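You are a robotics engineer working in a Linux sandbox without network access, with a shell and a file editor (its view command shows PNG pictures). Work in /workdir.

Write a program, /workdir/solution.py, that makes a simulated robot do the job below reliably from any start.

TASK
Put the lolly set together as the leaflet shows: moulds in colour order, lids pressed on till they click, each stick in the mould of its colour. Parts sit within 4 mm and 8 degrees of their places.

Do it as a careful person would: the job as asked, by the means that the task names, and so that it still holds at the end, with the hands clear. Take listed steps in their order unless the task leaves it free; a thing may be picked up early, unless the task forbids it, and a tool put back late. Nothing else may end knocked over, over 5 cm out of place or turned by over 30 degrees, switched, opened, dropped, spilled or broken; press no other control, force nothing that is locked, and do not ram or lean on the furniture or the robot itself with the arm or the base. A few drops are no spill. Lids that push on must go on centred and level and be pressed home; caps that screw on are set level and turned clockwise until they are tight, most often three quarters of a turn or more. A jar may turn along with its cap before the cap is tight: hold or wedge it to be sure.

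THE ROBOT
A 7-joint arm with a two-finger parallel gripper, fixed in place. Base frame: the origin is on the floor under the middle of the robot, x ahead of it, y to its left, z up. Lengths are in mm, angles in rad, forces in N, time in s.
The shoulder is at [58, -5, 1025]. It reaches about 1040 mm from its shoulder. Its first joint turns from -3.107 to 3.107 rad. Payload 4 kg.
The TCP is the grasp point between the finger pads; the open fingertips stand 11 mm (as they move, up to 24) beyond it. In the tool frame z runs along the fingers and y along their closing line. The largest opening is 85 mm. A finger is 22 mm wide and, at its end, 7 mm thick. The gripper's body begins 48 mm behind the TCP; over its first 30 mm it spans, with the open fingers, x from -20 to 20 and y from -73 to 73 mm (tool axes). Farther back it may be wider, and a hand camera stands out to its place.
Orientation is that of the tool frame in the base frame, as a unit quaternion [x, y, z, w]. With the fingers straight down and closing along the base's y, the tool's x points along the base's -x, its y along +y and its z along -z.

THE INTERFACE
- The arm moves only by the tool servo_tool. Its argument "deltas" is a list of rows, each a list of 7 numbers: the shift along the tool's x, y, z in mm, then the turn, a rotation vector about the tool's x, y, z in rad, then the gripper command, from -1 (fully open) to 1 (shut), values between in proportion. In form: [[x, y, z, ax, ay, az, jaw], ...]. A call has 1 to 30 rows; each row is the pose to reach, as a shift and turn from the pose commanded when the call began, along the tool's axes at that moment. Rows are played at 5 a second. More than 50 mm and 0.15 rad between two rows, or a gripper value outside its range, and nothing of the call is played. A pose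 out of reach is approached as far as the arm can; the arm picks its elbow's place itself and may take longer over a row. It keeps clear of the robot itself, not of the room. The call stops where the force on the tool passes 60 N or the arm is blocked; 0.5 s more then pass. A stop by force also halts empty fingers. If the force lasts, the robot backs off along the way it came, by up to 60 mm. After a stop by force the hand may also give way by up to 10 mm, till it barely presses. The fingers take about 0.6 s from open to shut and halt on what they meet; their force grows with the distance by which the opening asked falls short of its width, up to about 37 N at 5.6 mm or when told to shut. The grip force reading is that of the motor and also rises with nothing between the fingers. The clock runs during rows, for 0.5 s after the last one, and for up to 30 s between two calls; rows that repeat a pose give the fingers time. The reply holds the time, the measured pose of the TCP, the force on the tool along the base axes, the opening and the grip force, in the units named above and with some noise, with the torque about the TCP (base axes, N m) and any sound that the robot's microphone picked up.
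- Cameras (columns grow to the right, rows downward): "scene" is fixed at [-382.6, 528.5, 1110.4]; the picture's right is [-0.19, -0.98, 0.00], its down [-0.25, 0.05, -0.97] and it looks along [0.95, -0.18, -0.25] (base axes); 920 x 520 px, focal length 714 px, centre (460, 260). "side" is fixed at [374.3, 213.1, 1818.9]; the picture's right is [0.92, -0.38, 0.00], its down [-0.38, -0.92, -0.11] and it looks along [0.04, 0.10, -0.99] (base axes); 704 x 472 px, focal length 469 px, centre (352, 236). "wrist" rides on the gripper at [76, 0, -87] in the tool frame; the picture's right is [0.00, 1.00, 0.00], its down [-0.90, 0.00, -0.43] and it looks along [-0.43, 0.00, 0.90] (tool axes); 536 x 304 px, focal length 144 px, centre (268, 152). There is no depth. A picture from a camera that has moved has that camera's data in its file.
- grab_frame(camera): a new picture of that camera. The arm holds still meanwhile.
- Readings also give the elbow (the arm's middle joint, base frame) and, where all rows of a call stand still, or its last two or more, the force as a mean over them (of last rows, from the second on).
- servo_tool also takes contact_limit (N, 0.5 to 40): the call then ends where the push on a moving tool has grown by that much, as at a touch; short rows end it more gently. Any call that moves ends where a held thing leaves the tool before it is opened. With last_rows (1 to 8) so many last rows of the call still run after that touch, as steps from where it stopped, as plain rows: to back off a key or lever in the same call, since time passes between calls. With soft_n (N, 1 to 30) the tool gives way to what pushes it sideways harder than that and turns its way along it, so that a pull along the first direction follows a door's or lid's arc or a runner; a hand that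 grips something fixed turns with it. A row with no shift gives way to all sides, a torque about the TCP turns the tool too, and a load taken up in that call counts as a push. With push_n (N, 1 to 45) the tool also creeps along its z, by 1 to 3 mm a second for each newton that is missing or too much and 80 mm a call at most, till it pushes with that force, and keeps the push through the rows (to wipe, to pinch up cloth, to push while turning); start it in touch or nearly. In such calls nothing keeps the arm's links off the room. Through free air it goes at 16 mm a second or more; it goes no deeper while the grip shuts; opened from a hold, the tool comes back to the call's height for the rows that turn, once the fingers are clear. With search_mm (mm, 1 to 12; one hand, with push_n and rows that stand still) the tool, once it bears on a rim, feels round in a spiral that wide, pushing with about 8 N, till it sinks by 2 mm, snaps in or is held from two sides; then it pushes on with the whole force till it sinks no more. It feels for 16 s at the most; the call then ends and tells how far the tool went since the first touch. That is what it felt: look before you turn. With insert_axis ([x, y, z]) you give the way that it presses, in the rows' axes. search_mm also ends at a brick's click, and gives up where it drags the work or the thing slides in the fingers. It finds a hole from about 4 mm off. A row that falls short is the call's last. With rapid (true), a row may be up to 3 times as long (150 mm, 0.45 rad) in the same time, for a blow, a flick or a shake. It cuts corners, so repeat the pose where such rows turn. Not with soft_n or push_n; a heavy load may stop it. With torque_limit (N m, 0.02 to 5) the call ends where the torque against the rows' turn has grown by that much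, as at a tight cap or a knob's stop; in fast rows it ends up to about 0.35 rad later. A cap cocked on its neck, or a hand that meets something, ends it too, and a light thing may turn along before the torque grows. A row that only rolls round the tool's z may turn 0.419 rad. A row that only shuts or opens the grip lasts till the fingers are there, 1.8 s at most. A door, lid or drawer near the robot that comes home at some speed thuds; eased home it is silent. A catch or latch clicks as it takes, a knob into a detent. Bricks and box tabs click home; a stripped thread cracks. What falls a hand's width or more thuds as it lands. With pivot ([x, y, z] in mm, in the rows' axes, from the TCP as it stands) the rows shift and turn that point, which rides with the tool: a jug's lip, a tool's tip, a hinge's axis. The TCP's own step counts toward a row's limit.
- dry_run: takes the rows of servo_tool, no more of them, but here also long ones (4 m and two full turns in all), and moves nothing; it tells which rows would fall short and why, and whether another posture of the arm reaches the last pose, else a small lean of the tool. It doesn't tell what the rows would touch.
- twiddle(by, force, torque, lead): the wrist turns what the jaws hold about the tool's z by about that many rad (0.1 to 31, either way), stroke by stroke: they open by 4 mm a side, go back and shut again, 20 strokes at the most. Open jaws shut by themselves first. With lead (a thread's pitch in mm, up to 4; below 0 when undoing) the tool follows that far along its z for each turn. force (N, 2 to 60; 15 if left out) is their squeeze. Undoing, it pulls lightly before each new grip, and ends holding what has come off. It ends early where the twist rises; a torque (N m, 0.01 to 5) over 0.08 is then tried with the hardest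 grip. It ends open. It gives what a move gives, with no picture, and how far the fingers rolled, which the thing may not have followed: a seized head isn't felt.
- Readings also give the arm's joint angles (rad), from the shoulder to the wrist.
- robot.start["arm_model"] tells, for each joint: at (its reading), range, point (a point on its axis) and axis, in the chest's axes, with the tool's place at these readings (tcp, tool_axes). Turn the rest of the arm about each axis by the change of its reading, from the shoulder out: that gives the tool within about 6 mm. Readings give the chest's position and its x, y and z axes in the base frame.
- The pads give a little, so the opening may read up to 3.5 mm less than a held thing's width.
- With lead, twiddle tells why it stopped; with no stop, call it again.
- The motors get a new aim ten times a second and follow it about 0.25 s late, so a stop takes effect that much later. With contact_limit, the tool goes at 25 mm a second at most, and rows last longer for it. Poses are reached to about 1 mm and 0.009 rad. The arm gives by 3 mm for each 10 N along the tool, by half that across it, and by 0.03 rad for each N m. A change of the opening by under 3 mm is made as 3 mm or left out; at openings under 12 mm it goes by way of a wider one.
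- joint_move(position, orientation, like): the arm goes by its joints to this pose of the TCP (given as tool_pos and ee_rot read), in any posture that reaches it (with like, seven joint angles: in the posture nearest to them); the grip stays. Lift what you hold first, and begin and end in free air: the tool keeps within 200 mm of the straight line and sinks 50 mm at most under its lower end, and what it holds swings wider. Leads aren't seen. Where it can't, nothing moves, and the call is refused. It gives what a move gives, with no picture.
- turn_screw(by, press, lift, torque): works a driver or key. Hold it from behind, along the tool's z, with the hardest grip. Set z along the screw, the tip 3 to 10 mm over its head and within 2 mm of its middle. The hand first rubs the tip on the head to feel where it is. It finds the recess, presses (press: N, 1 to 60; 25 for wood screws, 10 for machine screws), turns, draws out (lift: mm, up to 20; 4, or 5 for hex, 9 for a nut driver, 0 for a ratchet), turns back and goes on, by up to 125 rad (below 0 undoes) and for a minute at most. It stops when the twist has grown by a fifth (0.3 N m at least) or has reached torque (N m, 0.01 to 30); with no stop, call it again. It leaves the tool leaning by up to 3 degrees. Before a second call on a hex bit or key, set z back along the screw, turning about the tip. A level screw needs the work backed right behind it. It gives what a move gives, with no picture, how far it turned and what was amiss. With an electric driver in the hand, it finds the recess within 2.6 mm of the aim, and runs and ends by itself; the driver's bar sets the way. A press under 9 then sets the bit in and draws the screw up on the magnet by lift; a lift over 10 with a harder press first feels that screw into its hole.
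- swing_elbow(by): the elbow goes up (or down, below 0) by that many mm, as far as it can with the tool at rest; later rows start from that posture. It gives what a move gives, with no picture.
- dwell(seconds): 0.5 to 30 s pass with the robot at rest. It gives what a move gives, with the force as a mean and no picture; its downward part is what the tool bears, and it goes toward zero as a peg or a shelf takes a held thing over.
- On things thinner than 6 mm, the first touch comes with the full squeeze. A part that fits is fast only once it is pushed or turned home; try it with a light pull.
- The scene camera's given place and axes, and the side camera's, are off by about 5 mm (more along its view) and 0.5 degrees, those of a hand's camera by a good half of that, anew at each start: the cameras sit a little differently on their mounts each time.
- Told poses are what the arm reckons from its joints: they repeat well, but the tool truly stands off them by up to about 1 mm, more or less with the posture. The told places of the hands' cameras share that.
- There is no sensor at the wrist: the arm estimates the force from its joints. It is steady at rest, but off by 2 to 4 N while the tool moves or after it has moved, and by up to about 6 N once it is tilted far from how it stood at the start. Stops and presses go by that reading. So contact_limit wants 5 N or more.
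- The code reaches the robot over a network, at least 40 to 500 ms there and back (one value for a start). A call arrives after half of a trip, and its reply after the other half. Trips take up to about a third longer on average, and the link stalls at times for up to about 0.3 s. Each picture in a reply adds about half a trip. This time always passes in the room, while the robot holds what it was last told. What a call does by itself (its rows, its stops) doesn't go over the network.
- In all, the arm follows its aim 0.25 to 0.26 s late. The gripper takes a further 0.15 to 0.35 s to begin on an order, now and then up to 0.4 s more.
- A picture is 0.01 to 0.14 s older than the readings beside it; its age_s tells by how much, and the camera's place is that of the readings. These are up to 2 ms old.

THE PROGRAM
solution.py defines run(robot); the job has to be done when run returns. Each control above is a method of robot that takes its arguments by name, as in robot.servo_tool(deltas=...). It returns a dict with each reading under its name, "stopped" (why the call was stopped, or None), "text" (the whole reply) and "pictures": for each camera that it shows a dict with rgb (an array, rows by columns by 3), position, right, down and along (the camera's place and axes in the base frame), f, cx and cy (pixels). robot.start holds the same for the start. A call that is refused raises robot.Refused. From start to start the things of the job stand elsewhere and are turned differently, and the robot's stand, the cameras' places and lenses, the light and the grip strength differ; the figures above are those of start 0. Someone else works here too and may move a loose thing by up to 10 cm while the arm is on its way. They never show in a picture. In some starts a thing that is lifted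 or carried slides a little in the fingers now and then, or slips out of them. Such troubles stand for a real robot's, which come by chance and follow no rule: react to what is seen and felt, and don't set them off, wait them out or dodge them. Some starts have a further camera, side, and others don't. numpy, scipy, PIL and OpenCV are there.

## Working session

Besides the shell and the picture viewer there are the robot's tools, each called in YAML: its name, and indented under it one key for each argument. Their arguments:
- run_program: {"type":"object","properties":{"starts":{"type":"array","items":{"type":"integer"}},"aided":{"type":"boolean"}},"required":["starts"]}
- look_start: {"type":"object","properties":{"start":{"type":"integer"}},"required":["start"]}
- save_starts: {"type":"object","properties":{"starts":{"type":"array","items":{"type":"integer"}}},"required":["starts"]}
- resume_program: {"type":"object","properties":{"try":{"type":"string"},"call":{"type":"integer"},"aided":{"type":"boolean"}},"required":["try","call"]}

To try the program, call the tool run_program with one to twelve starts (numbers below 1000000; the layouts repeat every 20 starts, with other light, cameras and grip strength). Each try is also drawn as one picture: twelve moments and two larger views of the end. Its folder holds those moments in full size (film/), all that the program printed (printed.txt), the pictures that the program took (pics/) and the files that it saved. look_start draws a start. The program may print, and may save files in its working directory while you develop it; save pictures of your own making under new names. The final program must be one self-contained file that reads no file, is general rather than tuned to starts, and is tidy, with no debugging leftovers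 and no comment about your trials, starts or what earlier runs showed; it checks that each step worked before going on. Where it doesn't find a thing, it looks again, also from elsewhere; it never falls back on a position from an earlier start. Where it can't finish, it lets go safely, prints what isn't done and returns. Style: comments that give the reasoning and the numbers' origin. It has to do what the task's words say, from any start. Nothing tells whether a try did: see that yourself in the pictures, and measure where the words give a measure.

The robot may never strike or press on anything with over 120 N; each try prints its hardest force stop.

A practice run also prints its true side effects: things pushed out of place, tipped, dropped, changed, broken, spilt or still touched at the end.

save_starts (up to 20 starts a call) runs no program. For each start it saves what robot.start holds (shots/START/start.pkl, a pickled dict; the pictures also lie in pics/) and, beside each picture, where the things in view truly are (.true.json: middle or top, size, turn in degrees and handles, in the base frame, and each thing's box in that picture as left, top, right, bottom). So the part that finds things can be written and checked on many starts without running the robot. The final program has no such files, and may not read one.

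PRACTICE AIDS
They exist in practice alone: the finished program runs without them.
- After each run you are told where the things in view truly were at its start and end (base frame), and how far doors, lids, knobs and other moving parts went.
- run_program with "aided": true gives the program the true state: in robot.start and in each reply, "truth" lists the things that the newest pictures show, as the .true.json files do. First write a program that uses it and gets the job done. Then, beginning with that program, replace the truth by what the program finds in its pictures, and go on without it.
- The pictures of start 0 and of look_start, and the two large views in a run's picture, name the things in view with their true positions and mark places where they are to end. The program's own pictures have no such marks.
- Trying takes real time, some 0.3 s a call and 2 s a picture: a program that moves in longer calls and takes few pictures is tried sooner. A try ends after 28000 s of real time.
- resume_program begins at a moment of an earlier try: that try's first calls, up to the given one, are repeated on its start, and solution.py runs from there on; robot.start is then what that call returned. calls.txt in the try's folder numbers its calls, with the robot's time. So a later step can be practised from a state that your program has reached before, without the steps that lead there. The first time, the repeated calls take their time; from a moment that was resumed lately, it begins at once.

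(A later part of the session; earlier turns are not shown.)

```bash
cd /workdir && cat src/d_arm.py && cat stress_tail.py mk_stress.py dev_tail.py
```

```text
# ----------------------------------------------------------------------------
# The arm
# ----------------------------------------------------------------------------

class Trouble(Exception):
    """A step did not go as planned; the caller looks again and tries anew."""


class Kinematics:
    """The arm with its elbow up, which is how it likes to stand."""

    def __init__(self, start):
        model = start["arm_model"]
        points = np.array(model["point"], float)
        self.shoulder = np.array(start["chest position"]) + [*points[0, :2], points[1, 2]]
        self.upper = norm(points[3] - points[1])
        self.fore = norm(points[5] - points[3])
        self.hand = norm(np.array(model["tcp"]) - points[5])

    def bearing(self, pos):
        return np.arctan2(pos[..., 1] - self.shoulder[1], pos[..., 0] - self.shoulder[0])

    def around(self, bearing, radius, z):
        return np.array([self.shoulder[0] + radius * np.cos(bearing),
                         self.shoulder[1] + radius * np.sin(bearing), z])

    def stance(self, pos, lean):
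        """The hand at pos, leaning outward, with the camera on its far side."""
        bearing = self.bearing(pos)
        return hand_pose(pos, bearing + np.pi, np.array([np.sin(bearing), -np.cos(bearing), 0]) * lean)

    def posture(self, tools):
        """For one pose or many: the length left to stretch, and the last three joints
        (the forearm's twist, the wrist's bend, the hand's roll)."""
        fingers = tools[..., :3, 2]
        wrist = tools[..., :3, 3] - self.hand * fingers - self.shoulder
        span, level = norm(wrist, axis=-1), norm(wrist[..., :2], axis=-1)
        at_wrist = np.arccos(np.clip(
            (self.fore ** 2 + span ** 2 - self.upper ** 2) / (2 * self.fore * span), -1, 1))
        slope = (np.arctan2(wrist[..., 2], level) - at_wrist)[..., None]
        outward = wrist * [1, 1, 0] / level[..., None]
        forearm = outward * np.cos(slope) + UP * np.sin(slope)
        under = outward * np.sin(slope) - UP * np.cos(slope)
        twist = np.arctan2((fingers * np.cross(UP, outward)).sum(-1), (fingers * under).sum(-1))
        bend = np.arccos(np.clip((forearm * fingers).sum(-1), -1, 1))
        hinge = np.cross(fingers, forearm)
        roll = -np.arctan2((hinge * tools[..., :3, 0]).sum(-1), (hinge * tools[..., :3, 1]).sum(-1))
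        return self.upper + self.fore - span, abs(twist), bend, roll

    def reaches(self, tools):
        """The wrist bends to 2.04 rad and rolls to 3.05; keep off both, off the tightly
        folded elbow, and off the straight wrist, where the arm may flip over."""
        slack, twist, bend, roll = self.posture(tools)
        return ((slack > 10) & (slack < 420) & (bend > 0.4 + 0.15 * twist) & (bend < 1.95)
                & (twist < 1.45) & (abs(roll) < 2.65 - 0.5 * twist))

    def within_reach(self, tool):
        """The pose, drawn in, pushed out or leaned back as far as the arm needs it."""
        for _ in range(100):
            slack, twist, bend, _ = self.posture(tool)
            bearing = self.bearing(tool[:3, 3])
            outward = np.array([np.cos(bearing), np.sin(bearing), 0])
            if not 7 < slack < 440 or bend > 1.97:
                tool = shift(*outward * (3 if slack >= 440 else -3)) @ tool
            elif bend < 0.36 + 0.15 * twist or twist > 1.5:
                tool = pose(turn(*np.cross(UP, outward) * 0.02)[:3, :3] @ tool[:3, :3], tool[:3, 3])
            else:
                break
        return tool


def jaw_command(width):
    """Opening against command, as the gripper's own readings give it."""
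    return float(np.interp(width, [0, 8.3, 17.3, 30.1, 41.9, 64.0, 85.1],
                           [1, 0.8, 0.6, 0.3, 0, -0.5, -1]))


def between(start, end, step=35.0, angle=0.13):
    """Even steps from start (left out) to end; the rows' limits are 50 mm and 0.15 rad."""
    delta = inverse(start) @ end
    six = np.r_[delta[:3, 3], rotvec(delta)]
    count = int(max(norm(six[:3]) / step, norm(six[3:]) / angle) - 1e-6) + 1
    return [start @ nudge(six * k / count) for k in range(1, count + 1)]


class Arm:
    """Absolute moves on top of servo_tool, whose rows count from the commanded pose.
    `at` is the measured pose and `aim` the best guess at the commanded one."""

    def __init__(self, robot):
        self.robot = robot
        self.kin = Kinematics(robot.start)
        self.heard = ""
        self.take(robot.start)
        self.aim = self.at.copy()
        self.jaw = jaw_command(self.width)

    def take(self, reply):
        self.reply = reply
        self.at = pose(Rotation.from_quat(reply["ee_rot"]).as_matrix(), reply["tool_pos"])
        self.width = reply["gripper_width"]
        self.force = np.array(reply.get("mean force", reply["force"]), float)
        self.listen(reply)

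    def listen(self, reply):
        self.heard += "".join(line for line in reply.get("text", "").splitlines() if line.startswith("heard"))

    def play(self, poses, **options):
        """Run through the poses; returns why the arm stopped early, or None."""
        poses = list(poses)
        while poses:
            back, rows = inverse(self.aim), []
            for target in poses[:30]:
                step = back @ target
                if rows and norm(rotvec(step)) > 2.8:  # a rotation vector flips at pi
                    break
                rows.append([*step[:3, 3], *rotvec(step), self.jaw])
            self.take(self.robot.servo_tool(deltas=np.array(rows).tolist(), **options))
            line, poses = [self.aim] + poses[:len(rows)], poses[len(rows):]
            why = self.reply["stopped"] or ("out of reach" if "out of reach" in self.reply["text"] else None)
            if why:
                self.aim = self.stop_on(line) if "row's line" in why else self.at.copy()
                return why
            self.aim = line[-1]
        return None

    def stop_on(self, line):
        """After a touch the commanded pose lies on the rows' line, beside the tool."""
        fine = [p for a, b in zip(line, line[1:]) for p in between(a, b, 0.2, 0.01)]
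        return min(fine, key=lambda p: norm(p[:3, 3] - self.at[:3, 3]))

    def fly(self, poses):
        """A move through free air, at whose end the arm stands still."""
        why = self.play(poses + poses[-1:])
        if why:
            raise Trouble(f"the arm stopped on its way: {why}")
        # Friction leaves the tool about 0.4 mm off its aim at random. What is left
        # over after several moves is an error in the guess, and is taken out of it.
        off = inverse(self.aim) @ self.at
        share = 0.3 if norm(off[:3, 3]) < 2 and norm(rotvec(off)) < 0.015 else 1.0
        self.aim = self.aim @ nudge(np.r_[off[:3, 3], rotvec(off)] * share)

    def line(self, target, step=25.0):
        self.fly(between(self.aim, target, step))

    def feel(self, target, step=4.0, limit=6.0):
        """Toward the target until something pushes back; tells whether it did."""
        why = self.play(between(self.aim, target, step), contact_limit=limit)
        if why and "force" not in why:
            raise Trouble(f"the arm stopped: {why}")
        return bool(why)

    def set_jaw(self, width):
        self.jaw = jaw_command(width)
        self.play([self.aim])

    def across(self, start, end, bulge=0.0, step=35.0):
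        """Poses from start to end, both included, bent aside by the bulge. The hand turns
        the way round that the last joint allows."""
        kin = self.kin
        (head0, lean0), (head1, lean1) = heading_and_lean(start), heading_and_lean(end)
        roll0, roll1 = kin.posture(start)[3], kin.posture(end)[3]
        joint = self.reply["joint angles"][6]
        if abs(joint) > 2.5:  # near its ends only the joint itself tells which end it is
            roll0 = joint + wrap(roll0 - joint)
        rough = roll1 - roll0 + wrap(kin.bearing(end[:3, 3]) - kin.bearing(start[:3, 3]))
        swing = rough + wrap(head1 - head0 - rough)
        length = norm((end - start)[:2, 3]) + 2 * norm(bulge)
        count = int(max(length / step, np.hypot(swing, norm(lean1 - lean0)) / 0.13)) + 1
        return [hand_pose(start[:3, 3] * (1 - s) + end[:3, 3] * s + bulge * min(1, 4 * s, 4 - 4 * s),
                          head0 + swing * s, lean0 * (1 - s) + lean1 * s) for s in np.arange(count + 1) / count]

    def path(self, stations, heights):
        """Rows through the stations at those heights, going straight up and down at the ends."""
        level = [at_height(tool, height) for tool, height in zip(stations, heights)]
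        poses = stations[:1]
        for corner in level + stations[-1:]:
            for here in between(poses[-1], corner, 35.0, 0.145) if not np.allclose(poses[-1], corner) else ():
                poses = poses + between(poses[-1], self.kin.within_reach(here), 45.0, 0.145)
        return poses[1:] or stations[-1:]

    def fly_high(self, end, height):
        """For ways high above everything, which need no check."""
        stations = self.across(self.aim, end)
        self.fly(self.path(stations, [height] * len(stations)))
        self.raise_elbow()

    def raise_elbow(self):
        """Left to itself the elbow drifts aside, move by move, till the arm flips over."""
        wrist = self.at[:3, 3] - self.kin.hand * self.at[:3, 2]
        aside = np.cross(UP, wrist - self.kin.shoulder)
        if abs((self.reply["elbow"] - self.kin.shoulder) @ aside) > 70 * norm(aside):
            self.take(self.robot.swing_elbow(by=300))
            LOG('elbow', np.array(self.reply["joint angles"]), (inverse(self.aim) @ self.at)[:3, 3])
            self.aim = self.at.copy()

    def flipped(self):
        """Whether shoulder or wrist are bent the other way than Kinematics reckons."""
        joints = self.reply["joint angles"]
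        return joints[5] < 0 or abs(joints[0] - self.kin.bearing(self.at[:3, 3])) > 1.7

    def unflip(self, tool):
        like = [self.kin.bearing(tool[:3, 3]), 0.3, 0.0, 1.5, 0.0, *self.kin.posture(tool)[2:]]
        self.take(self.robot.joint_move(position=tool[:3, 3].tolist(), like=[float(angle) for angle in like],
                                        orientation=Rotation.from_matrix(tool[:3, :3]).as_quat().tolist()))
        LOG('unflip', np.array(self.reply["joint angles"]))
        self.aim = self.at.copy()

    def unfold(self, height):
        """From any starting posture to the usual one. First outward and toward the front,
        since near the mast at the robot's left the hand has no room to turn."""
        bearing = min(self.kin.bearing(self.at[:3, 3]), 1.1)
        radius = max(norm(self.at[:2, 3] - self.kin.shoulder[:2]), 430)
        self.play(between(self.aim, pose(self.aim[:3, :3], self.kin.around(bearing, radius, self.aim[2, 3]))))
        if self.flipped():
            self.unflip(self.kin.stance(self.kin.around(bearing, 450, height), 0.3))


# dev only: made-up mishaps, chosen by the start's tool position
_ns, _travel, _rsu = Job.next_step, Job.travel, right_side_up
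class _St: pass
_s=_St()
def _free(sc, things, move):
    for t in things:
        P=move@t.pose; pts=carry(P,t.shape.skin)
        if sc.off_table(pts).max()>-5: return False
        if min(o.distance(pts).min() for o in sc.things(*things) if o.shape is not MAT)<8: return False
        if t.shape is not RACK and RACK.hull.distance(carry(inverse(sc.rack.pose),pts)).min()<5 and sc.rack not in things: return False
    return True
def _shift(sc, things, lo, hi, spin):
    c=things[0].pose[:3,3]
    for _ in range(400):
        a=_s.rng.uniform(0,6.3); d=_s.rng.uniform(lo,hi)
        move=shift(d*np.cos(a),d*np.sin(a),0)@shift(*c)@turn(0,0,_s.rng.uniform(-spin,spin))@shift(*-c)
        if _free(sc,things,move):
            for t in things: t.pose=move@t.pose
            print('STRESS belief of',things[0].name,'off by',round(d)); LOG('STRESS',things[0].name,things[0].pose[:3,3]); return move
def _once(k):
    if k in _s.done: return False
    _s.done.add(k); return True
def _knock(job,top):
    arm,sc=job.arm,job.scene; job.open_to(0)
    for side in (1,-1):
        d=sc.rack.pose[:3,1]*side; p=top.pose[:3,3]-d*48+[0,0,-6]
        tool=touching(hand_pose(p,sc.kin.bearing(p)+np.pi),p)
        if sc.kin.reaches(tool) and gap_to(job.planner.cloud(),tool,hand_solids(0),9.)>4: break
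    job.travel(raised(tool,30)); arm.line(tool,10); arm.feel(shift(*d*_s.rng.uniform(20,26))@tool,3,7); arm.line(tool,10); arm.line(raised(tool,60),15)
    print('STRESS knock',[(t['centre'],t['tilt']) for t in job.robot.grab_frame(camera='wrist')['truth'] if t['tilt']>2]); raise Trouble('knock')
def _next(job):
    global right_side_up
    sc=job.scene; n=sum(p.hole is not None for p in sc.parts()); m=_s.mode
    if m=='move':
        if n==0 and _once(0): _shift(sc,[sc.moulds[0]],40,100,.5)
        if n in(2,7,12) and _once(n): _shift(sc,[sc.rack]+[p for p in sc.things() if p.hole is not None or (p.shape is STICK and sc.over_rack(p.pose[:3,3]))],*((8,20) if n==7 else (40,100)),.15)
        if n==3 and _once(n): _shift(sc,[sc.moulds[3]],6,18,.2)
        if n in(5,6) and _once(n):
            st=_ns(job)
            if st and st.part.shape is LID: _shift(sc,[st.part],*((6,18) if n==6 else (30,100)),.5)
        if n==10 and _once(n):
            mv=_shift(sc,[t for t in sc.fixtures if t.shape is BLOCK]+[p for p in sc.sticks if sc.over_block(p.pose[:3,3])],20,80,.15)
            if mv is not None: sc.slots=[mv@p for p in sc.slots]
    if m=='flip' and n==6:
        if _once('lie'):
            _s.lid=_ns(job).part; _s.lid.pose=_s.lid.pose@UPTURN; right_side_up=lambda p,*a:p; print('STRESS lie')
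        if right_side_up is not _rsu:
            if _s.lid.pose is not None and tilt_of(_s.lid.pose)>.3:
                st=job.step_for([_s.lid])
                if st: print('STRESS reverse step',type(st).__name__); return st
            right_side_up=_rsu; _s.lid.pose=None; sc.slipped,sc.slip_spot=_s.lid,job.arm.at[:3,3]
            print('STRESS lids',[(t['centre'],t['tilt']) for t in job.robot.grab_frame(camera='wrist')['truth'] if 'lid' in t['name']]); raise Trouble('flipped')
    if m=='knock':
        if n==2 and _once(n): _knock(job,sc.moulds[1])
        if n==7 and _once(n): _knock(job,sc.seated(LID,1))
        if n==13 and _once(n): _knock(job,sc.seated(LID,2))
    return _ns(job)
def _trav(job,tool):
    sc,arm=job.scene,job.arm; n=sum(p.hole is not None for p in sc.parts())
    if _s.mode=='drop' and sc.held and n in _s.drops and norm((tool-arm.aim)[:2,3])>60 and _once(n):
        poses=job.planner.route(arm,tool,sc.load()); k=int(_s.rng.integers(1,len(poses)))
        arm.fly(poses[:k]); arm.set_jaw(job.grip.width+8); print('STRESS drop',sc.held.name,arm.at[:3,3].round()); LOG('STRESS drop')
        arm.play([raised(arm.aim,30),raised(arm.aim,60)]); arm.set_jaw(0); raise Trouble('drop')
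    return _travel(job,tool)
Job.next_step,Job.travel=_next,_trav
_run2=run
def run(robot):
    p=np.array(robot.start['tool_pos']); key=min(MODES,key=lambda q:norm(p-q)); _s.mode=MODES[key]; _s.done=set(); _s.rng=np.random.default_rng(int(sum(key))+SEED)
    _s.drops={int(_s.rng.integers(0,5)),int(_s.rng.integers(5,8)),int(_s.rng.integers(8,10)),int(_s.rng.integers(10,15))}
    print('MODE',_s.mode); _run2(robot)
"""mk_stress.py SEED start:mode ..."""
import sys,pickle,glob
M={tuple(float(x) for x in pickle.load(open(f"shots/{a.split(':')[0]}/start.pkl",'rb'))['tool_pos']):a.split(':')[1] for a in sys.argv[2:]}
open('solution.py','w').write(''.join(open(f).read() for f in sorted(glob.glob('src/*.py'))+['dev_tail.py','stress_tail.py'])+f'\nMODES={M!r}\nSEED={sys.argv[1]}\n')


import pickle as _pk, time as _tm
_L=[]; _N=[0]
def LOG(*a):
    def f(x):
        if isinstance(x,Fit): return 'sup %.2f seen %.0f x %s'%(x.support,x.seen,np.array2string(x.x,precision=2,suppress_small=True,max_line_width=200))
        if isinstance(x,np.ndarray): return np.array2string(x,precision=1,suppress_small=True)
        return str(x)
    _L.append('%d '%_N[0]+' '.join(map(f,a)))
    if a[0]=='trouble' and not isinstance(a[1],Trouble):
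        import traceback; _L.append(traceback.format_exc()); print(traceback.format_exc()[-600:])
class _Rec:
    def __init__(s, r): s.r=r; s.start=r.start; s.Refused=r.Refused; s.log=[('start',{},r.start)]
    def __getattr__(s, n):
        f=getattr(s.r,n)
        def g(**k):
            rep=f(**k); s.log.append((n,k,rep)); _N[0]+=1
            extra=[l for l in rep['text'].splitlines() if l.startswith('heard')]
            if rep['stopped'] and 'force' not in rep['stopped'] or extra: LOG('  reply',rep['stopped'],extra)
            return rep
        return g
_run=run
def run(robot):
    rec=_Rec(robot)
    try: _run(rec)
    finally:
        open('log.txt','w').write('\n'.join(_L)+'\n'); _pk.dump(rec.log,open('log.pkl','wb'))
```

```bash
cd /workdir && cat src/f_scene.py
```

```text
# ----------------------------------------------------------------------------
# What stands where
# ----------------------------------------------------------------------------

def facing(place, like):
    """Things that look alike both ways round are taken the way that is nearer to `like`."""
    return place if place[:3, 0] @ like[:3, 0] > 0 else place @ HALF_TURN


class Scene:
    """Everything on the table, as the hand camera has seen it."""

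    def __init__(self, robot, arm):
        self.robot, self.arm, self.kin = robot, arm, arm.kin
        picture = robot.start["pictures"]["wrist"]
        self.gain = white_balance(picture["rgb"])
        self.told = inverse(arm.at) @ camera_pose(picture)
        self.mount = self.told
        self.rack = Thing("rack", RACK)
        self.moulds = [Thing(f"{colour} mould", MOULD, k) for k, colour in enumerate(COLOURS)]
        self.sticks = [Thing(f"{colour} stick", STICK, k) for k, colour in enumerate(COLOURS)]
        self.lids = [Thing("lid", LID) for _ in COLOURS]
        self.fixtures, self.slots = [], []
        self.table = self.rim = None  # the table's height, and the lines of its edges
        self.bearing = self.area = None  # the way to its middle, and the corners of what is searched
        self.held, self.in_hand = None, None  # the part in the hand, and its pose in the tool frame
        self.as_taken, self.swing = None, 0.0  # that pose before any picture, and how far its tilt may be off
        self.slipped, self.slip_spot = None, None  # the last part that fell, and where the hand was then
        self.ghosts = []  # where a lid seemed to be, but a close look showed none

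    def parts(self):
        return self.moulds + self.sticks + self.lids

    def things(self, *skip):
        """All that has a known place, but for what the hand holds."""
        return [thing for thing in self.fixtures + [self.rack] + self.parts()
                if thing.pose is not None and thing is not self.held and thing not in skip]

    def seat(self, shape, index):
        """Where a part of that shape belongs at that hole."""
        return self.rack.pose @ shift(PITCH * (index - 2), 0, KINDS[shape].seat)

    def seated(self, shape, index):
        """The part of that shape which is home at that hole, or None."""
        return next((part for part in self.parts() if part.shape is shape and part.hole == index), None)

    def load(self):
        return [Solid(carry(self.in_hand, s.corners)) for s in self.held.shape.solids] if self.held else []

    def forget(self, part):
        """A loose part is then searched for; a seated one is checked in its hole."""
        if part.hole is None:
            part.pose = None

    def move_rack(self, place):
        for part in self.parts():
            if part.hole is not None:
                part.pose = place @ inverse(self.rack.pose) @ part.pose
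        self.rack.pose = place

    def look(self):
        reply = self.robot.grab_frame(camera="wrist")
        self.arm.listen(reply)
        picture = reply["pictures"]["wrist"]
        # The picture's axes have more digits than the arm's quaternion.
        tool = pose(camera_pose(picture)[:3, :3] @ self.told[:3, :3].T, self.arm.at[:3, 3])
        return View(picture, self.gain, tool, self.arm.width, self.mount, self.load())

    def look_from(self, tool):
        self.arm.fly_high(tool, max(self.arm.aim[2, 3], tool[2, 3]))
        return self.look()

    # --- the first look round

    def find_table(self):
        """Turns toward the middle of the wood, then gets its height from three pictures."""
        top = max(self.arm.at[2, 3], self.kin.shoulder[2] + 65)
        self.arm.unfold(top)
        self.bearing = self.kin.bearing(self.arm.at[:3, 3])
        for attempt in range(10):
            view = self.look_from(self.kin.stance(self.kin.around(self.bearing, 450, top), 0.3))
            # Other furniture is wooden too, but farther off than the table's own patches lie apart.
            wood = ndimage.binary_opening(view.framed[1:-1, 1:-1] == WOOD)
            wood &= largest_patch(ndimage.binary_dilation(wood, iterations=20))
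            wood = view.on_plane(np.argwhere(wood)[:, ::-1], top - 350)
            wood = wood[norm(wood[:, :2] - self.kin.shoulder[:2], axis=1) < 850]
            if len(wood) < 1500:  # no table this way; go on round, within the first joint's range
                self.bearing = wrap(self.bearing + 1.1) * 0.9
                continue
            off = np.percentile(wrap(self.kin.bearing(wood) - self.bearing), (2, 98)).mean()
            self.bearing += off
            if abs(off) < 0.1 + 0.03 * attempt:
                break
        else:
            raise Trouble("no table in sight")
        sides = [self.look_from(self.kin.stance(self.kin.around(self.bearing + side, 450, top), 0.3))
                 for side in (0.4, -0.4)]
        # The mats, 8 mm thick, pull the estimate up by about half of that.
        self.table = table_height([sides[0], view, sides[1]], self.kin, self.bearing, top) - 5
        self.area = self.kin.around(*np.meshgrid(self.bearing + np.linspace(-1.15, 1.15, 9), (300, 960)),
                                    np.zeros((2, 9))).reshape(3, -1).T

    def tour(self, skew=0.0):
        """Pictures from an inner and an outer arc, high enough to carry a part over all others."""
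        stops = [(side, 420, 0.2) for side in (-0.75, 0, 0.75)]
        stops += [(side, 630, 0.42) for side in (0.7, 0.35, 0, -0.35, -0.7)]
        height = self.table + (280 if self.held else 245)
        return [self.look_from(self.kin.stance(self.kin.around(self.bearing + side + skew, radius, height), lean))
                for side, radius, lean in stops]

    def circle(self, point):
        """Pictures all round a point. The hand leans differently in each, which is what
        tells how far along the fingers the camera sits."""
        bearing, views = self.kin.bearing(point), []
        radius = np.clip(norm(point[:2] - self.kin.shoulder[:2]), 380, 650)
        spot = self.kin.around(bearing, radius, self.table + (280 if self.held else 200))
        for heading, roll in ((-2.0, 0.4), (-0.7, -0.4), (0.7, 0.4), (2.0, -0.4)):
            level = hand_pose(spot, bearing + np.pi + heading)
            for lean in (roll, -roll, 0):
                tool = level @ shift(-15, 0, 70) @ turn(lean, 0, 0) @ shift(0, 0, -70)
                if self.kin.reaches(tool):
                    views.append(self.look_from(tool))
                    break
        return views

    def fit_rack(self, views, start, reaches, mount_spread=1e-3):
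        """Fits the rack's place and, as far as asked, how the camera sits on the hand.
        That is off by some 3 mm and 0.005 rad from what is told."""
        def place(x, view):
            return view.eye @ inverse(nudge(x[4:])) @ view.back @ start @ flat_pose(*x[:4])

        spread = np.r_[4, 4, 4, 0.03, np.array([3, 3, 4, 0.006, 0.006, 0.006]) * mount_spread]
        seated = [part for part in self.parts() if part.hole is not None]
        carried = [(start @ inverse(self.rack.pose) @ part.pose, part.shape.solids) for part in seated]
        fit = Fit(RACK, GREY, views, place, spread, carried, reaches)
        fit.pose = start @ flat_pose(*fit.x[:4])
        return fit

    def search_rack(self, views):
        guesses = Plan(views, self.area).outline(RACK, self.table + 33, 4, 35)
        return max((self.fit_rack(nearest_views(views, guess, 5), guess, (5, 4, 3, 2), 0.5) for _, guess in guesses),
                   key=lambda fit: fit.support)

    def calibrate(self, views):
        for reaches in ((5, 4, 3, 2), (2, 1.5, 1.2), (1.2, 1.2)):
            fit = self.fit_rack(views, self.rack.pose, reaches, 1.0)
            self.rack.pose, self.mount = fit.pose, self.mount @ nudge(fit.x[4:])
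            for view in views:
                view.set_mount(self.mount)
        self.table = self.rack.pose[2, 3] - 33
        return fit.support

    def badge_side(self, views):
        """Above 0 if the dark badge, 60 x 8 mm on the base plate, is on the rack's -y side."""
        votes, rack = [], bodies([self.rack])
        for side in (-1, 1):
            on, beside = (carry(self.rack.pose, box(xs, side * np.array([33.5, 35, 36.5]), [-24.5]))
                          for xs in (np.linspace(-24, 24, 12), np.r_[-60:-37:2, 38:61:2]))
            votes.append(middling([view.shade(beside, rack, 0.8) - view.shade(on, rack, 0.8) for view in views]))
        return votes[0] - votes[1]

    def find_fixtures(self, plan):
        wood = plan.wood(self.table + 4)
        score, place = find_leaflet(plan, wood, self.table, self.bearing)
        self.fixtures = [Thing("leaflet", LEAFLET, place=place)] * bool(score > 0.65)
        for thing in self.fixtures:
            wood[thing.distance(plan.level(self.table + 0.5)) < 1] = 0
        for score, place in plan.patch(-wood, MAT.solids[0], 16, np.arange(0, np.pi, 0.035), self.table, 2, 230):
            if score > 0.9:
                fit = fit_pose(MAT, GREY, nearest_views(plan.views, place, 6), place, (4, 0.01, 1e-4, 0.03))
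                self.fixtures.append(Thing("mat", MAT, place=fit.pose))
        self.fixtures += [Thing("holder", HOLDER, place=place)
                          for score, place in plan.outline(HOLDER, self.table) if score > 0.45]
        top = [plan.xy[largest_patch(wood > 0.5)]]
        top += [thing.corners()[:, :2] for thing in self.fixtures if thing.shape is MAT]
        outline = cv2.approxPolyDP(cv2.convexHull(np.vstack(top).astype(np.float32)), 5, True)
        self.rim = ConvexHull(outline[:, 0]).equations

    def off_table(self, points):
        """How far beyond the table's edge, below 0 on it."""
        return (points[..., :2] @ self.rim[:, :2].T + self.rim[:, 2]).max(-1)

    def floor_gap(self, points):
        """How far above the table or a mat."""
        mats = [thing.distance(points) for thing in self.fixtures if thing.shape is MAT]
        return np.min([points[..., 2] - self.table, *mats], axis=0)

    def settled(self, part, place):
        """A fit that is within 5 degrees of upright is taken to stand flat. Of a lying stick
        the pictures tell roll and height only roughly: it rests on its handle's flat side."""
        if tilt_of(place) < 0.09:
            return flat_pose(*place[:3, 3], yaw_of(place))
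        if part.shape is STICK and abs(place[2, 0]) > 0.95:
            flat = place @ turn(0, 0, np.arctan(place[2, 1] / place[2, 0]))
            gap = self.floor_gap(carry(flat, STICK.solids[0].corners)).min()
            if abs(gap) < 5:
                return raised(flat, -gap)
        return place

    def allowed(self, points):
        """Where a part can be: on the table, and not in the leaflet with its coloured drawings."""
        result = self.off_table(points) < 45
        for thing in self.fixtures:
            if thing.shape is LEAFLET:
                result &= thing.distance(points) > 8
        return result

    def over_block(self, points):
        return np.min([norm(points[..., :2] - slot[:2, 3], axis=-1) for slot in self.slots], axis=0) < 45

    def over_rack(self, points):
        return RACK.hull.distance(carry(inverse(self.rack.pose), points) * [1, 1, 0]) < 8

    def find_block(self):
        """The block lies along the row of upright sticks, which stand 47 mm apart in it."""
        spots = np.array([stick.pose[:3, 3] for stick in self.things() if stick.shape is STICK
                          and tilt_of(stick.pose) < 0.2 and not self.over_rack(stick.pose[:3, 3])])
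        former = [thing.pose for thing in self.fixtures if thing.shape is BLOCK]
        best = 2
        for a in spots:
            for b in spots:
                for index in range(5) if norm(b - a) > 40 else ():
                    block = flat_pose(*a[:2], self.table, np.arctan2(*(b - a)[1::-1])) @ shift(47 * (2 - index), 0, 0)
                    slots = [block @ shift(47 * k, 0, 60.5) for k in range(-2, 3)]
                    filled = sum(np.exp(-(norm(spots - slot[:3, 3], axis=1).min() / 6) ** 2) for slot in slots)
                    # With sticks missing at an end the row is ambiguous: the block has then not moved far.
                    filled -= sum(norm((block - place)[:2, 3]) for place in former) / 500
                    if filled > best:
                        best, found = filled, (block, slots)
        if best > 2:
            self.fixtures = [thing for thing in self.fixtures if thing.shape is not BLOCK]
            self.fixtures.append(Thing("block", BLOCK, place=found[0]))
            self.slots = found[1]

    def first_survey(self):
        self.find_table()
        for skew in (0, 0.15, -0.15):
            views = self.tour(skew)
            self.rack.pose = self.search_rack(views).pose
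            views += self.circle(self.rack.pose[:3, 3])
            support, badge = self.calibrate(views), self.badge_side(views)
            if support > 0.5 and abs(badge) > 0.2:
                break
        else:
            raise Trouble("the rack or its badge can't be made out")
        if badge < 0:
            self.rack.pose = self.rack.pose @ HALF_TURN
        self.find_fixtures(Plan(views, self.area))
        self.find_parts(views)
        self.find_block()
        self.find_parts(views)
        self.look_closer([part for part in self.parts() if part.pose is not None and tilt_of(part.pose) > 0.6], views)

    # --- finding the parts, at first and whenever one has moved

    def fit_near(self, thing, views, guess, spread=(2, 1.5, 0.03, 0.05), reaches=(3, 2, 1.5)):
        return fit_pose(thing.shape, thing.label, nearest_views(views, guess) or views[-1:], guess, spread,
                        bodies(self.things(thing)), reaches)

    def confirm(self, part, views, guess, least=0.38):
        """The part's fit near the guess, if it is there. Edges of the wrong colour give a
        support of 0.2 at the most; a lid has no colour to go by."""
        fit = self.fit_near(part, views, guess)
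        LOG('confirm', part.name, len(views), fit)
        return fit if fit.seen > 20 and fit.support > (0.5 if part.shape is LID else least) else None

    def gone(self, thing, views):
        """True only if the pictures show its place well, and without it."""
        fit = self.fit_near(thing, views, thing.pose, reaches=(2, 1.5))
        LOG('gone', thing.name, len(views), fit)
        return fit.seen > (80 if thing is self.rack else 30) and fit.support < 0.15

    def check(self, view, trusted=()):
        """Someone else works here too: all that the picture shows nearby must still be in place."""
        for thing in self.things(*self.fixtures, *trusted):
            if thing.hole is None and norm(thing.pose[:3, 3] - view.eye[:3, 3]) < 320 and self.gone(thing, [view]):
                raise Trouble(f"the {thing.name} has been moved")

    def fit_lid(self, views, place, others):
        """Tries it flat and askew on a mat's edge; failing that, leaning and on edge."""
        screens, near = bodies(others), nearest_views(views, place)
        askew = [place @ turn(0.3 * np.cos(a), 0.3 * np.sin(a), 0) for a in np.arange(6) * np.pi / 3]
        fit = best_fit(LID, GREY, views, [raised(place, 4), raised(place, -4)] + askew, screens)
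        if fit.support < 0.55:
            steep = [raised(place, up) @ turn(*way, 0) for up in (0, 8)
                     for way in ((0, 1.57), (0, 0.8), (0, -0.8), (0.7, 0), (-0.7, 0))]
            fit = max(fit, best_fit(LID, GREY, views, steep, screens), key=lambda f: f.support)
        turned = right_side_up(fit.pose, views, screens)
        if turned is not fit.pose:
            fit = fit_pose(LID, GREY, near, turned, (2, 1, 0.03, 0.05), screens, (2, 1.5))
        if place[2, 3] < self.table + 22 and (fit.support < 0.65 or tilt_of(fit.pose) > 0.6):
            # The thin rim of an upturned lid shows its tilt badly; most likely it lies flat.
            height = self.table + 6.8 + 8 * (self.floor_gap(np.r_[place[:2, 3], self.table + 4]) < 0)
            flat = fit_pose(LID, GREY, near, at_height(place, height) @ UPTURN, (5, 0.7, 0.01, 0.15), screens)
            if flat.support > fit.support - 0.1 and right_side_up(flat.pose, views, screens) is flat.pose:
                fit = flat
        # It has to rest on something, and a few edges are easily met by chance.
        skin = carry(fit.pose, LID.skin)
        borne = min(self.floor_gap(skin).min(), *(thing.distance(skin).min() for thing in others)) < 5
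        fit.merit = fit.support * fit.seen / (fit.seen + 40) if borne and not intrudes(LID, fit.pose, others) else 0
        return fit

    def find_lids(self, views, lids, hints):
        """Searches the table first. A lid that has slipped may also lie on the block, on
        the rack's plate or on the moulds. The heights are those of its middle there."""
        others, found = self.things(), []
        plan = Plan(views, self.area, [thing for thing in others if thing.shape is not LEAFLET])
        levels = [(11, self.allowed)]
        if self.slipped:
            levels += [(73, self.over_rack), (109, self.over_rack)] + [(49, self.over_block)] * bool(self.slots)
        tried = list(self.ghosts)
        for height, allowed in levels:
            for place in hints + lid_spots(plan, self.table + height, allowed):
                middle = place[:3, 3]
                if (sum(fit.merit > 0.45 for fit in found) > len(lids)
                        or any(norm(middle - spot) < 12 for spot in tried)
                        or any(thing.distance(middle + 7 * UP) < 4 for thing in others if thing.shape is not MAT)):
                    continue
                fit = self.fit_lid(views, place, others)
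                tried += [middle, fit.pose[:3, 3]] if fit.merit > 0.45 else [middle]
                LOG('lid?', middle, '->', fit.pose[:3, 3], round(np.degrees(tilt_of(fit.pose))), round(fit.merit, 2), fit)
                if fit.merit > 0.3:
                    found.append(fit)
            if sum(fit.merit > 0.45 for fit in found) >= len(lids):
                break
        for lid in lids:
            best = max(found, key=lambda fit: fit.merit, default=None)
            lid.pose = best and self.settled(lid, best.pose)
            found = [fit for fit in found if norm((fit.pose - best.pose)[:3, 3]) > 18]

    def find_parts(self, views, hints=()):
        """Returns the parts that had to be searched for and were found."""
        loose = [part for part in self.parts() if part.hole is None and part is not self.held]
        faint = {}  # fits at the known places, in case a search finds no better one
        for part in loose:
            guesses = [part.pose] if part.pose is not None else []
            if part.shape is STICK:  # it may stand in a slot of the block or of a lid
                slots = self.slots + [lid.pose for lid in self.lids if lid.hole is not None]
                guesses = [slot for slot in slots if not guesses or norm((slot - guesses[0])[:3, 3]) < 25] + guesses
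            fits = [fit for fit in (self.confirm(part, views, guess, 0.24) for guess in guesses) if fit]
            faint[part] = fits[:1]
            part.pose = next((self.settled(part, fit.pose) for fit in fits if fit.support > 0.38), None)
        lost = [part for part in loose if part.pose is None]
        lids, coloured = ([part for part in lost if (part.shape is LID) == which] for which in (True, False))
        space = ColourSpace(Plan(views, self.area), self.table, self.allowed) if coloured else None
        for part in coloured:
            fit = max(faint[part] + space.find(part, self.things()), key=lambda f: f.support, default=None)
            part.pose = self.settled(part, fit.pose) if fit and fit.support > 0.22 else None
        if lids:
            self.find_lids(views, lids, list(hints))
        return [part for part in lost if part.pose is not None]

    def look_closer(self, parts, views):
        """From afar, a part that lies or leans is easily taken the wrong way round."""
        hints = [part.pose for part in parts[:3] if part.shape is LID]
        for part in parts[:3]:
            views = views + self.circle(part.pose[:3, 3])
            part.pose = None
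        if parts:
            self.find_parts(views, hints)

    def move_stack(self, top, place):
        """Moves a seated mould or lid there, and with it all else that is at its hole."""
        change, spot = place @ inverse(top.pose), top.pose[:3, 3]
        for part in self.things(self.rack, *self.fixtures):
            if part.hole == top.hole or (part.shape is STICK and norm(part.pose[:3, 3] - spot) < 8):
                part.pose = change @ part.pose

    def check_hole(self, index, views):
        """What was put there may be gone. Or it may lean: a mould that is knocked tips
        about the rack's top plate, its foot slides, and it stays so."""
        top = self.seated(LID, index) or self.seated(MOULD, index)
        if not top:
            return
        hole, upright = self.rack.pose @ shift(PITCH * (index - 2), 0, 32), self.seat(top.shape, index)
        fit = self.fit_near(top, views, top.pose)
        for lean in product(np.arange(-2, 3) / 10, np.arange(-3, 4) / 10) if fit.support < 0.55 else ():
            guess = facing(hole @ turn(*lean, 0) @ inverse(hole) @ upright, top.pose)
            fit = max(fit, self.fit_near(top, views, guess, (3, 1.5, 0.08, 0.06), (4, 3, 2, 1.5)),
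                      key=lambda f: f.support - 0.1 * tilt_of(f.pose))
        LOG('lean', top.name, index, (fit.pose - upright)[:3, 3], round(tilt_of(fit.pose), 2), fit)
        if fit.seen > 30 and fit.support > 0.45 and norm((fit.pose - top.pose)[:3, 3]) + 30 * tilt_of(fit.pose) > 2.5:
            self.move_stack(top, fit.pose)
        for part in filter(None, (self.seated(shape, index) for shape in (STICK, LID, MOULD))):
            if not self.gone(part, views) and (part.shape is not MOULD or top is not part or tilt_of(part.pose) < 0.09):
                break  # what bears a part that is in place is there too, though little of it may show
            part.hole = None

    def survey(self, skew):
        """Looks round again, after something has moved or dropped."""
        views = self.tour(skew)
        fit = self.fit_rack(nearest_views(views, self.rack.pose, 5), self.rack.pose, (3, 2, 1.5))
        LOG('survey rack', '', len(views), fit)
        if fit.support < 0.35:
            fit = max(fit, self.search_rack(views), key=lambda f: f.support)
        self.move_rack(facing(fit.pose, self.rack.pose))
        for index in range(5):
            self.check_hole(index, views)
        found = self.find_parts(views)
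        if self.slipped is not None and self.slipped.pose is None:  # something tall may hide it
            views += self.circle(self.slip_spot)
            found += self.find_parts(views)
        self.look_closer([part for part in found if part.shape is LID or tilt_of(part.pose) > 0.1], views)
        self.find_block()

    def fit_in_hand(self, view, doubtful=False):
        """Updates how the held part sits between the pads; tells whether it has slid.
        The pads fix three of its freedoms. One picture tells the other three apart only
        poorly, so a freer explanation has to be clearly the better one."""
        bare, part = copy(view), self.held
        bare.hand = view.fingers
        down = -view.tool[2, :3] * [1, 0, 1]

        def attempt(start, play, swing, sink, reaches=(5, 4, 3, 2, 1.5, 1.2)):
            def place(x, _=None):
                return shift(*down * x[6] + [0, 0, 10]) @ nudge(x) @ shift(0, 0, -10) @ start

            fit = Fit(part.shape, part.label, [bare], lambda x, v: v.tool @ place(x),
                      (play, 0.3, play, 0.008, swing, 0.012, sink), (), reaches)
            fit.pose = place(fit.x)
            return fit

        def better(old, new, margin):
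            LOG('hand', part.name, old, '|', new)
            wins = new.support > max(old.support + margin, 0.4) and new.support * new.seen >= old.support * old.seen
            return new if wins else old

        best = steady = better(*(attempt(start, 0.5, self.swing, 0.3, (2.5, 1.5, 1.2))
                                 for start in (self.as_taken, self.in_hand)), 0.04)
        for depth in (0, 10, 20):
            if not depth or best.support < 0.45:
                best = better(best, attempt(shift(*down * depth) @ steady.pose, 0.5, self.swing, 5), 0.07)
        # A stick shows little but its thin blade, which looks much the same at any swing.
        if part.shape is not STICK or doubtful or best.support < 0.15:
            margin = 0.2 if part.shape is STICK else 0.07
            best = better(best, attempt(self.in_hand, 5, 0.2, 0.3), margin)
            if best.support < 0.4:
                for x, z, swing in product((0, -6, 6), (0, 7, 14), (0, -0.25, 0.25, -0.5, 0.5)):
                    start = shift(x, 0, z + 10) @ turn(0, swing, 0) @ shift(0, 0, -10) @ self.in_hand
                    best = better(best, attempt(start, 5, 0.2, 0.3, (5, 3, 2, 1.2)), margin)
        if best.support < 0.25:
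            return False
        change, self.in_hand = inverse(self.in_hand) @ best.pose, best.pose
        return norm(change[:3, 3]) > 3 or norm(rotvec(change)) > 0.06
```

```bash
cd /workdir && grep -v "^ *\(base\|rack\|in hand\|confirm\)" runs/027_start322/printed.txt | cut -c1-200 | head -120; ls runs/027_start322
```

```text
MODE flip
STRESS lie
STRESS reverse step Push
STRESS reverse step Push
STRESS reverse step Push
STRESS reverse step Push
Looking again: the lid can't be seen where it was pushed.
STRESS reverse step Push
Looking again: the arm stopped on its way: stopped in row 14: the force on the tool passed its limit at 60 N (the readings are from after the stop); the commanded pose is now the measured one.
STRESS reverse step Push
Looking again: the arm stopped on its way: stopped in row 10: the arm was blocked (hand on something outside); the commanded pose is now the measured one.
STRESS reverse step Push
Looking again: the arm stopped on its way: stopped in row 8: the force on the tool passed its limit at 60 N (the readings are from after the stop); the commanded pose is now the measured one.
STRESS reverse step Push
Looking again: the arm stopped on its way: stopped in row 12: the force on the tool passed its limit at 67 N (the readings are from after the stop); the commanded pose is now the measured one.
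STRESS reverse step Push
Looking again: the arm stopped on its way: stopped in row 8: the force on the tool passed its limit at 60 N (the readings are from after the stop); the commanded pose is now the measured one.
STRESS reverse step Push
Looking again: the arm stopped on its way: stopped in row 10: the arm was blocked (hand on something outside); the commanded pose is now the measured one.
STRESS reverse step Push
Looking again: the arm stopped on its way: stopped in row 14: the arm was blocked (hand on something outside); the commanded pose is now the measured one.
STRESS reverse step Push
Looking again: the arm stopped on its way: stopped in row 9: the force on the tool passed its limit at 60 N (the readings are from after the stop); the commanded pose is now the measured one.
STRESS reverse step Push
Looking again: the arm stopped on its way: stopped in row 8: the force on the tool passed its limit at 60 N (the readings are from after the stop); the commanded pose is now the measured one.
STRESS reverse step Push
Looking again: the arm stopped on its way: stopped in row 13: the force on the tool passed its limit at 73 N (the readings are from after the stop); the commanded pose is now the measured one.
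STRESS reverse step Push
Looking again: the arm stopped on its way: stopped in row 9: the force on the tool passed its limit at 60 N (the readings are from after the stop); the commanded pose is now the measured one.
STRESS reverse step Push
Looking again: the arm stopped on its way: stopped in row 10: the arm was blocked (hand on something outside); the commanded pose is now the measured one.
STRESS reverse step Push
Looking again: the arm stopped on its way: stopped in row 14: the force on the tool passed its limit at 66 N (the readings are from after the stop); the commanded pose is now the measured one.
STRESS reverse step Push
Looking again: the arm stopped on its way: stopped in row 8: the force on the tool passed its limit at 60 N (the readings are from after the stop); the commanded pose is now the measured one.
STRESS reverse step Push
Looking again: the arm stopped on its way: stopped in row 8: the force on the tool passed its limit at 60 N (the readings are from after the stop); the commanded pose is now the measured one.
STRESS reverse step Push
Looking again: the arm stopped on its way: stopped in row 13: the force on the tool passed its limit at 70 N (the readings are from after the stop); the commanded pose is now the measured one.
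STRESS reverse step Push
Looking again: the arm stopped on its way: stopped in row 10: the arm was blocked (hand on something outside); the commanded pose is now the measured one.
STRESS reverse step Push
Looking again: the arm stopped on its way: stopped in row 9: the force on the tool passed its limit at 68 N (the readings are from after the stop); the commanded pose is now the measured one.
STRESS reverse step Push
Looking again: the arm stopped on its way: stopped in row 13: the force on the tool passed its limit at 71 N (the readings are from after the stop); the commanded pose is now the measured one.
STRESS reverse step Push
Looking again: the arm stopped on its way: stopped in row 8: the force on the tool passed its limit at 60 N (the readings are from after the stop); the commanded pose is now the measured one.
STRESS reverse step Push
Looking again: the arm stopped on its way: stopped in row 8: the force on the tool passed its limit at 60 N (the readings are from after the stop); the commanded pose is now the measured one.
STRESS reverse step Push
Looking again: the arm stopped on its way: stopped in row 13: the arm was blocked (hand on something outside); the commanded pose is now the measured one.
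STRESS reverse step Push
Looking again: the arm stopped on its way: stopped in row 9: the force on the tool passed its limit at 60 N (the readings are from after the stop); the commanded pose is now the measured one.
STRESS reverse step Push
Looking again: the arm stopped on its way: stopped in row 8: the force on the tool passed its limit at 60 N (the readings are from after the stop); the commanded pose is now the measured one.
STRESS reverse step Push
Looking again: the arm stopped on its way: stopped in row 13: the arm was blocked (hand on something outside); the commanded pose is now the measured one.
STRESS reverse step Push
Looking again: the arm stopped on its way: stopped in row 10: the arm was blocked (hand on something outside); the commanded pose is now the measured one.
STRESS reverse step Push
Looking again: the arm stopped on its way: stopped in row 9: the force on the tool passed its limit at 69 N (the readings are from after the stop); the commanded pose is now the measured one.
STRESS reverse step Push
Looking again: the arm stopped on its way: stopped in row 12: the force on the tool passed its limit at 71 N (the readings are from after the stop); the commanded pose is now the measured one.
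STRESS reverse step Push
Looking again: the arm stopped on its way: stopped in row 8: the force on the tool passed its limit at 60 N (the readings are from after the stop); the commanded pose is now the measured one.
STRESS reverse step Push
Looking again: the arm stopped on its way: stopped in row 10: the arm was blocked (hand on something outside); the commanded pose is now the measured one.
STRESS reverse step Push
Looking again: the arm stopped on its way: stopped in row 12: the force on the tool passed its limit at 60 N (the readings are from after the stop); the commanded pose is now the measured one.
STRESS reverse step Push
Looking again: the arm stopped on its way: stopped in row 9: the force on the tool passed its limit at 60 N (the readings are from after the stop); the commanded pose is now the measured one.
STRESS reverse step Push
Looking again: the arm stopped on its way: stopped in row 9: the force on the tool passed its limit at 66 N (the readings are from after the stop); the commanded pose is now the measured one.
STRESS reverse step Push
Looking again: the arm stopped on its way: stopped in row 11: the force on the tool passed its limit at 60 N (the readings are from after the stop); the commanded pose is now the measured one.
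STRESS reverse step Push
Looking again: the arm stopped on its way: stopped in row 8: the force on the tool passed its limit at 60 N (the readings are from after the stop); the commanded pose is now the measured one.
STRESS reverse step Push
Looking again: the arm stopped on its way: stopped in row 10: the arm was blocked (hand on something outside); the commanded pose is now the measured one.
STRESS reverse step Push
Looking again: the arm stopped on its way: stopped in row 15: the arm was blocked (hand on something outside); the commanded pose is now the measured one.
STRESS reverse step Push
Looking again: the arm stopped on its way: stopped in row 9: the force on the tool passed its limit at 60 N (the readings are from after the stop); the commanded pose is now the measured one.
STRESS reverse step Push
Looking again: the arm stopped on its way: stopped in row 8: the force on the tool passed its limit at 60 N (the readings are from after the stop); the commanded pose is now the measured one.
STRESS reverse step Push
Looking again: the arm stopped on its way: stopped in row 15: the arm was blocked (hand on something outside); the commanded pose is now the measured one.
STRESS reverse step Push
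Looking again: the arm stopped on its way: stopped in row 8: the force on the tool passed its limit at 60 N (the readings are from after the stop); the commanded pose is now the measured one.
STRESS reverse step Push
Looking again: the arm stopped on its way: stopped in row 9: the force on the tool passed its limit at 70 N (the readings are from after the stop); the commanded pose is now the measured one.
STRESS reverse step Push
Looking again: the arm stopped on its way: stopped in row 14: the arm was blocked (hand on something outside); the commanded pose is now the measured one.
STRESS reverse step Push
Looking again: the arm stopped on its way: stopped in row 8: the force on the tool passed its limit at 60 N (the readings are from after the stop); the commanded pose is now the measured one.
STRESS reverse step Push
Looking again: the arm stopped on its way: stopped in row 8: the force on the tool passed its limit at 60 N (the readings are from after the stop); the commanded pose is now the measured one.
STRESS reverse step Push
Looking again: the arm stopped on its way: stopped in row 14: the arm was blocked (hand on something outside); the commanded pose is now the measured one.
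STRESS reverse step Push
Looking again: the arm stopped on its way: stopped in row 10: the arm was blocked; the commanded pose is now the measured one.
STRESS reverse step Push
Looking again: the arm stopped on its way: stopped in row 8: the force on the tool passed its limit at 60 N (the readings are from after the stop); the commanded pose is now the measured one.
STRESS reverse step Push
Looking again: the arm stopped on its way: stopped in row 12: the force on the tool passed its limit at 60 N (the readings are from after the stop); the commanded pose is now the measured one.
STRESS reverse step Push
Looking again: the arm stopped on its way: stopped in row 8: the force on the tool passed its limit at 60 N (the readings are from after the stop); the commanded pose is now the measured one.
STRESS reverse step Push
Looking again: the arm stopped on its way: stopped in row 10: the force on the tool passed its limit at 68 N (the readings are from after the stop); the commanded pose is now the measured one.
STRESS reverse step Push
Looking again: the arm stopped on its way: stopped in row 14: the arm was blocked (hand on something outside); the commanded pose is now the measured one.
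STRESS reverse step Push
Looking again: the arm stopped on its way: stopped in row 8: the force on the tool passed its limit at 60 N (the readings are from after the stop); the commanded pose is now the measured one.
STRESS reverse step Push
Looking again: the arm stopped on its way: stopped in row 8: the force on the tool passed its limit at 60 N (the readings are from after the stop); the commanded pose is now the measured one.
STRESS reverse step Push
Looking again: the arm stopped on its way: stopped in row 13: the arm was blocked (hand on something outside); the commanded pose is now the measured one.
STRESS reverse step Push
Looking again: the arm stopped on its way: stopped in row 9: the force on the tool passed its limit at 60 N (the readings are from after the stop); the commanded pose is now the measured one.
STRESS reverse step Push
calls.txt
film
film.png
log.pkl
log.txt
pics
printed.txt
solution.py
```

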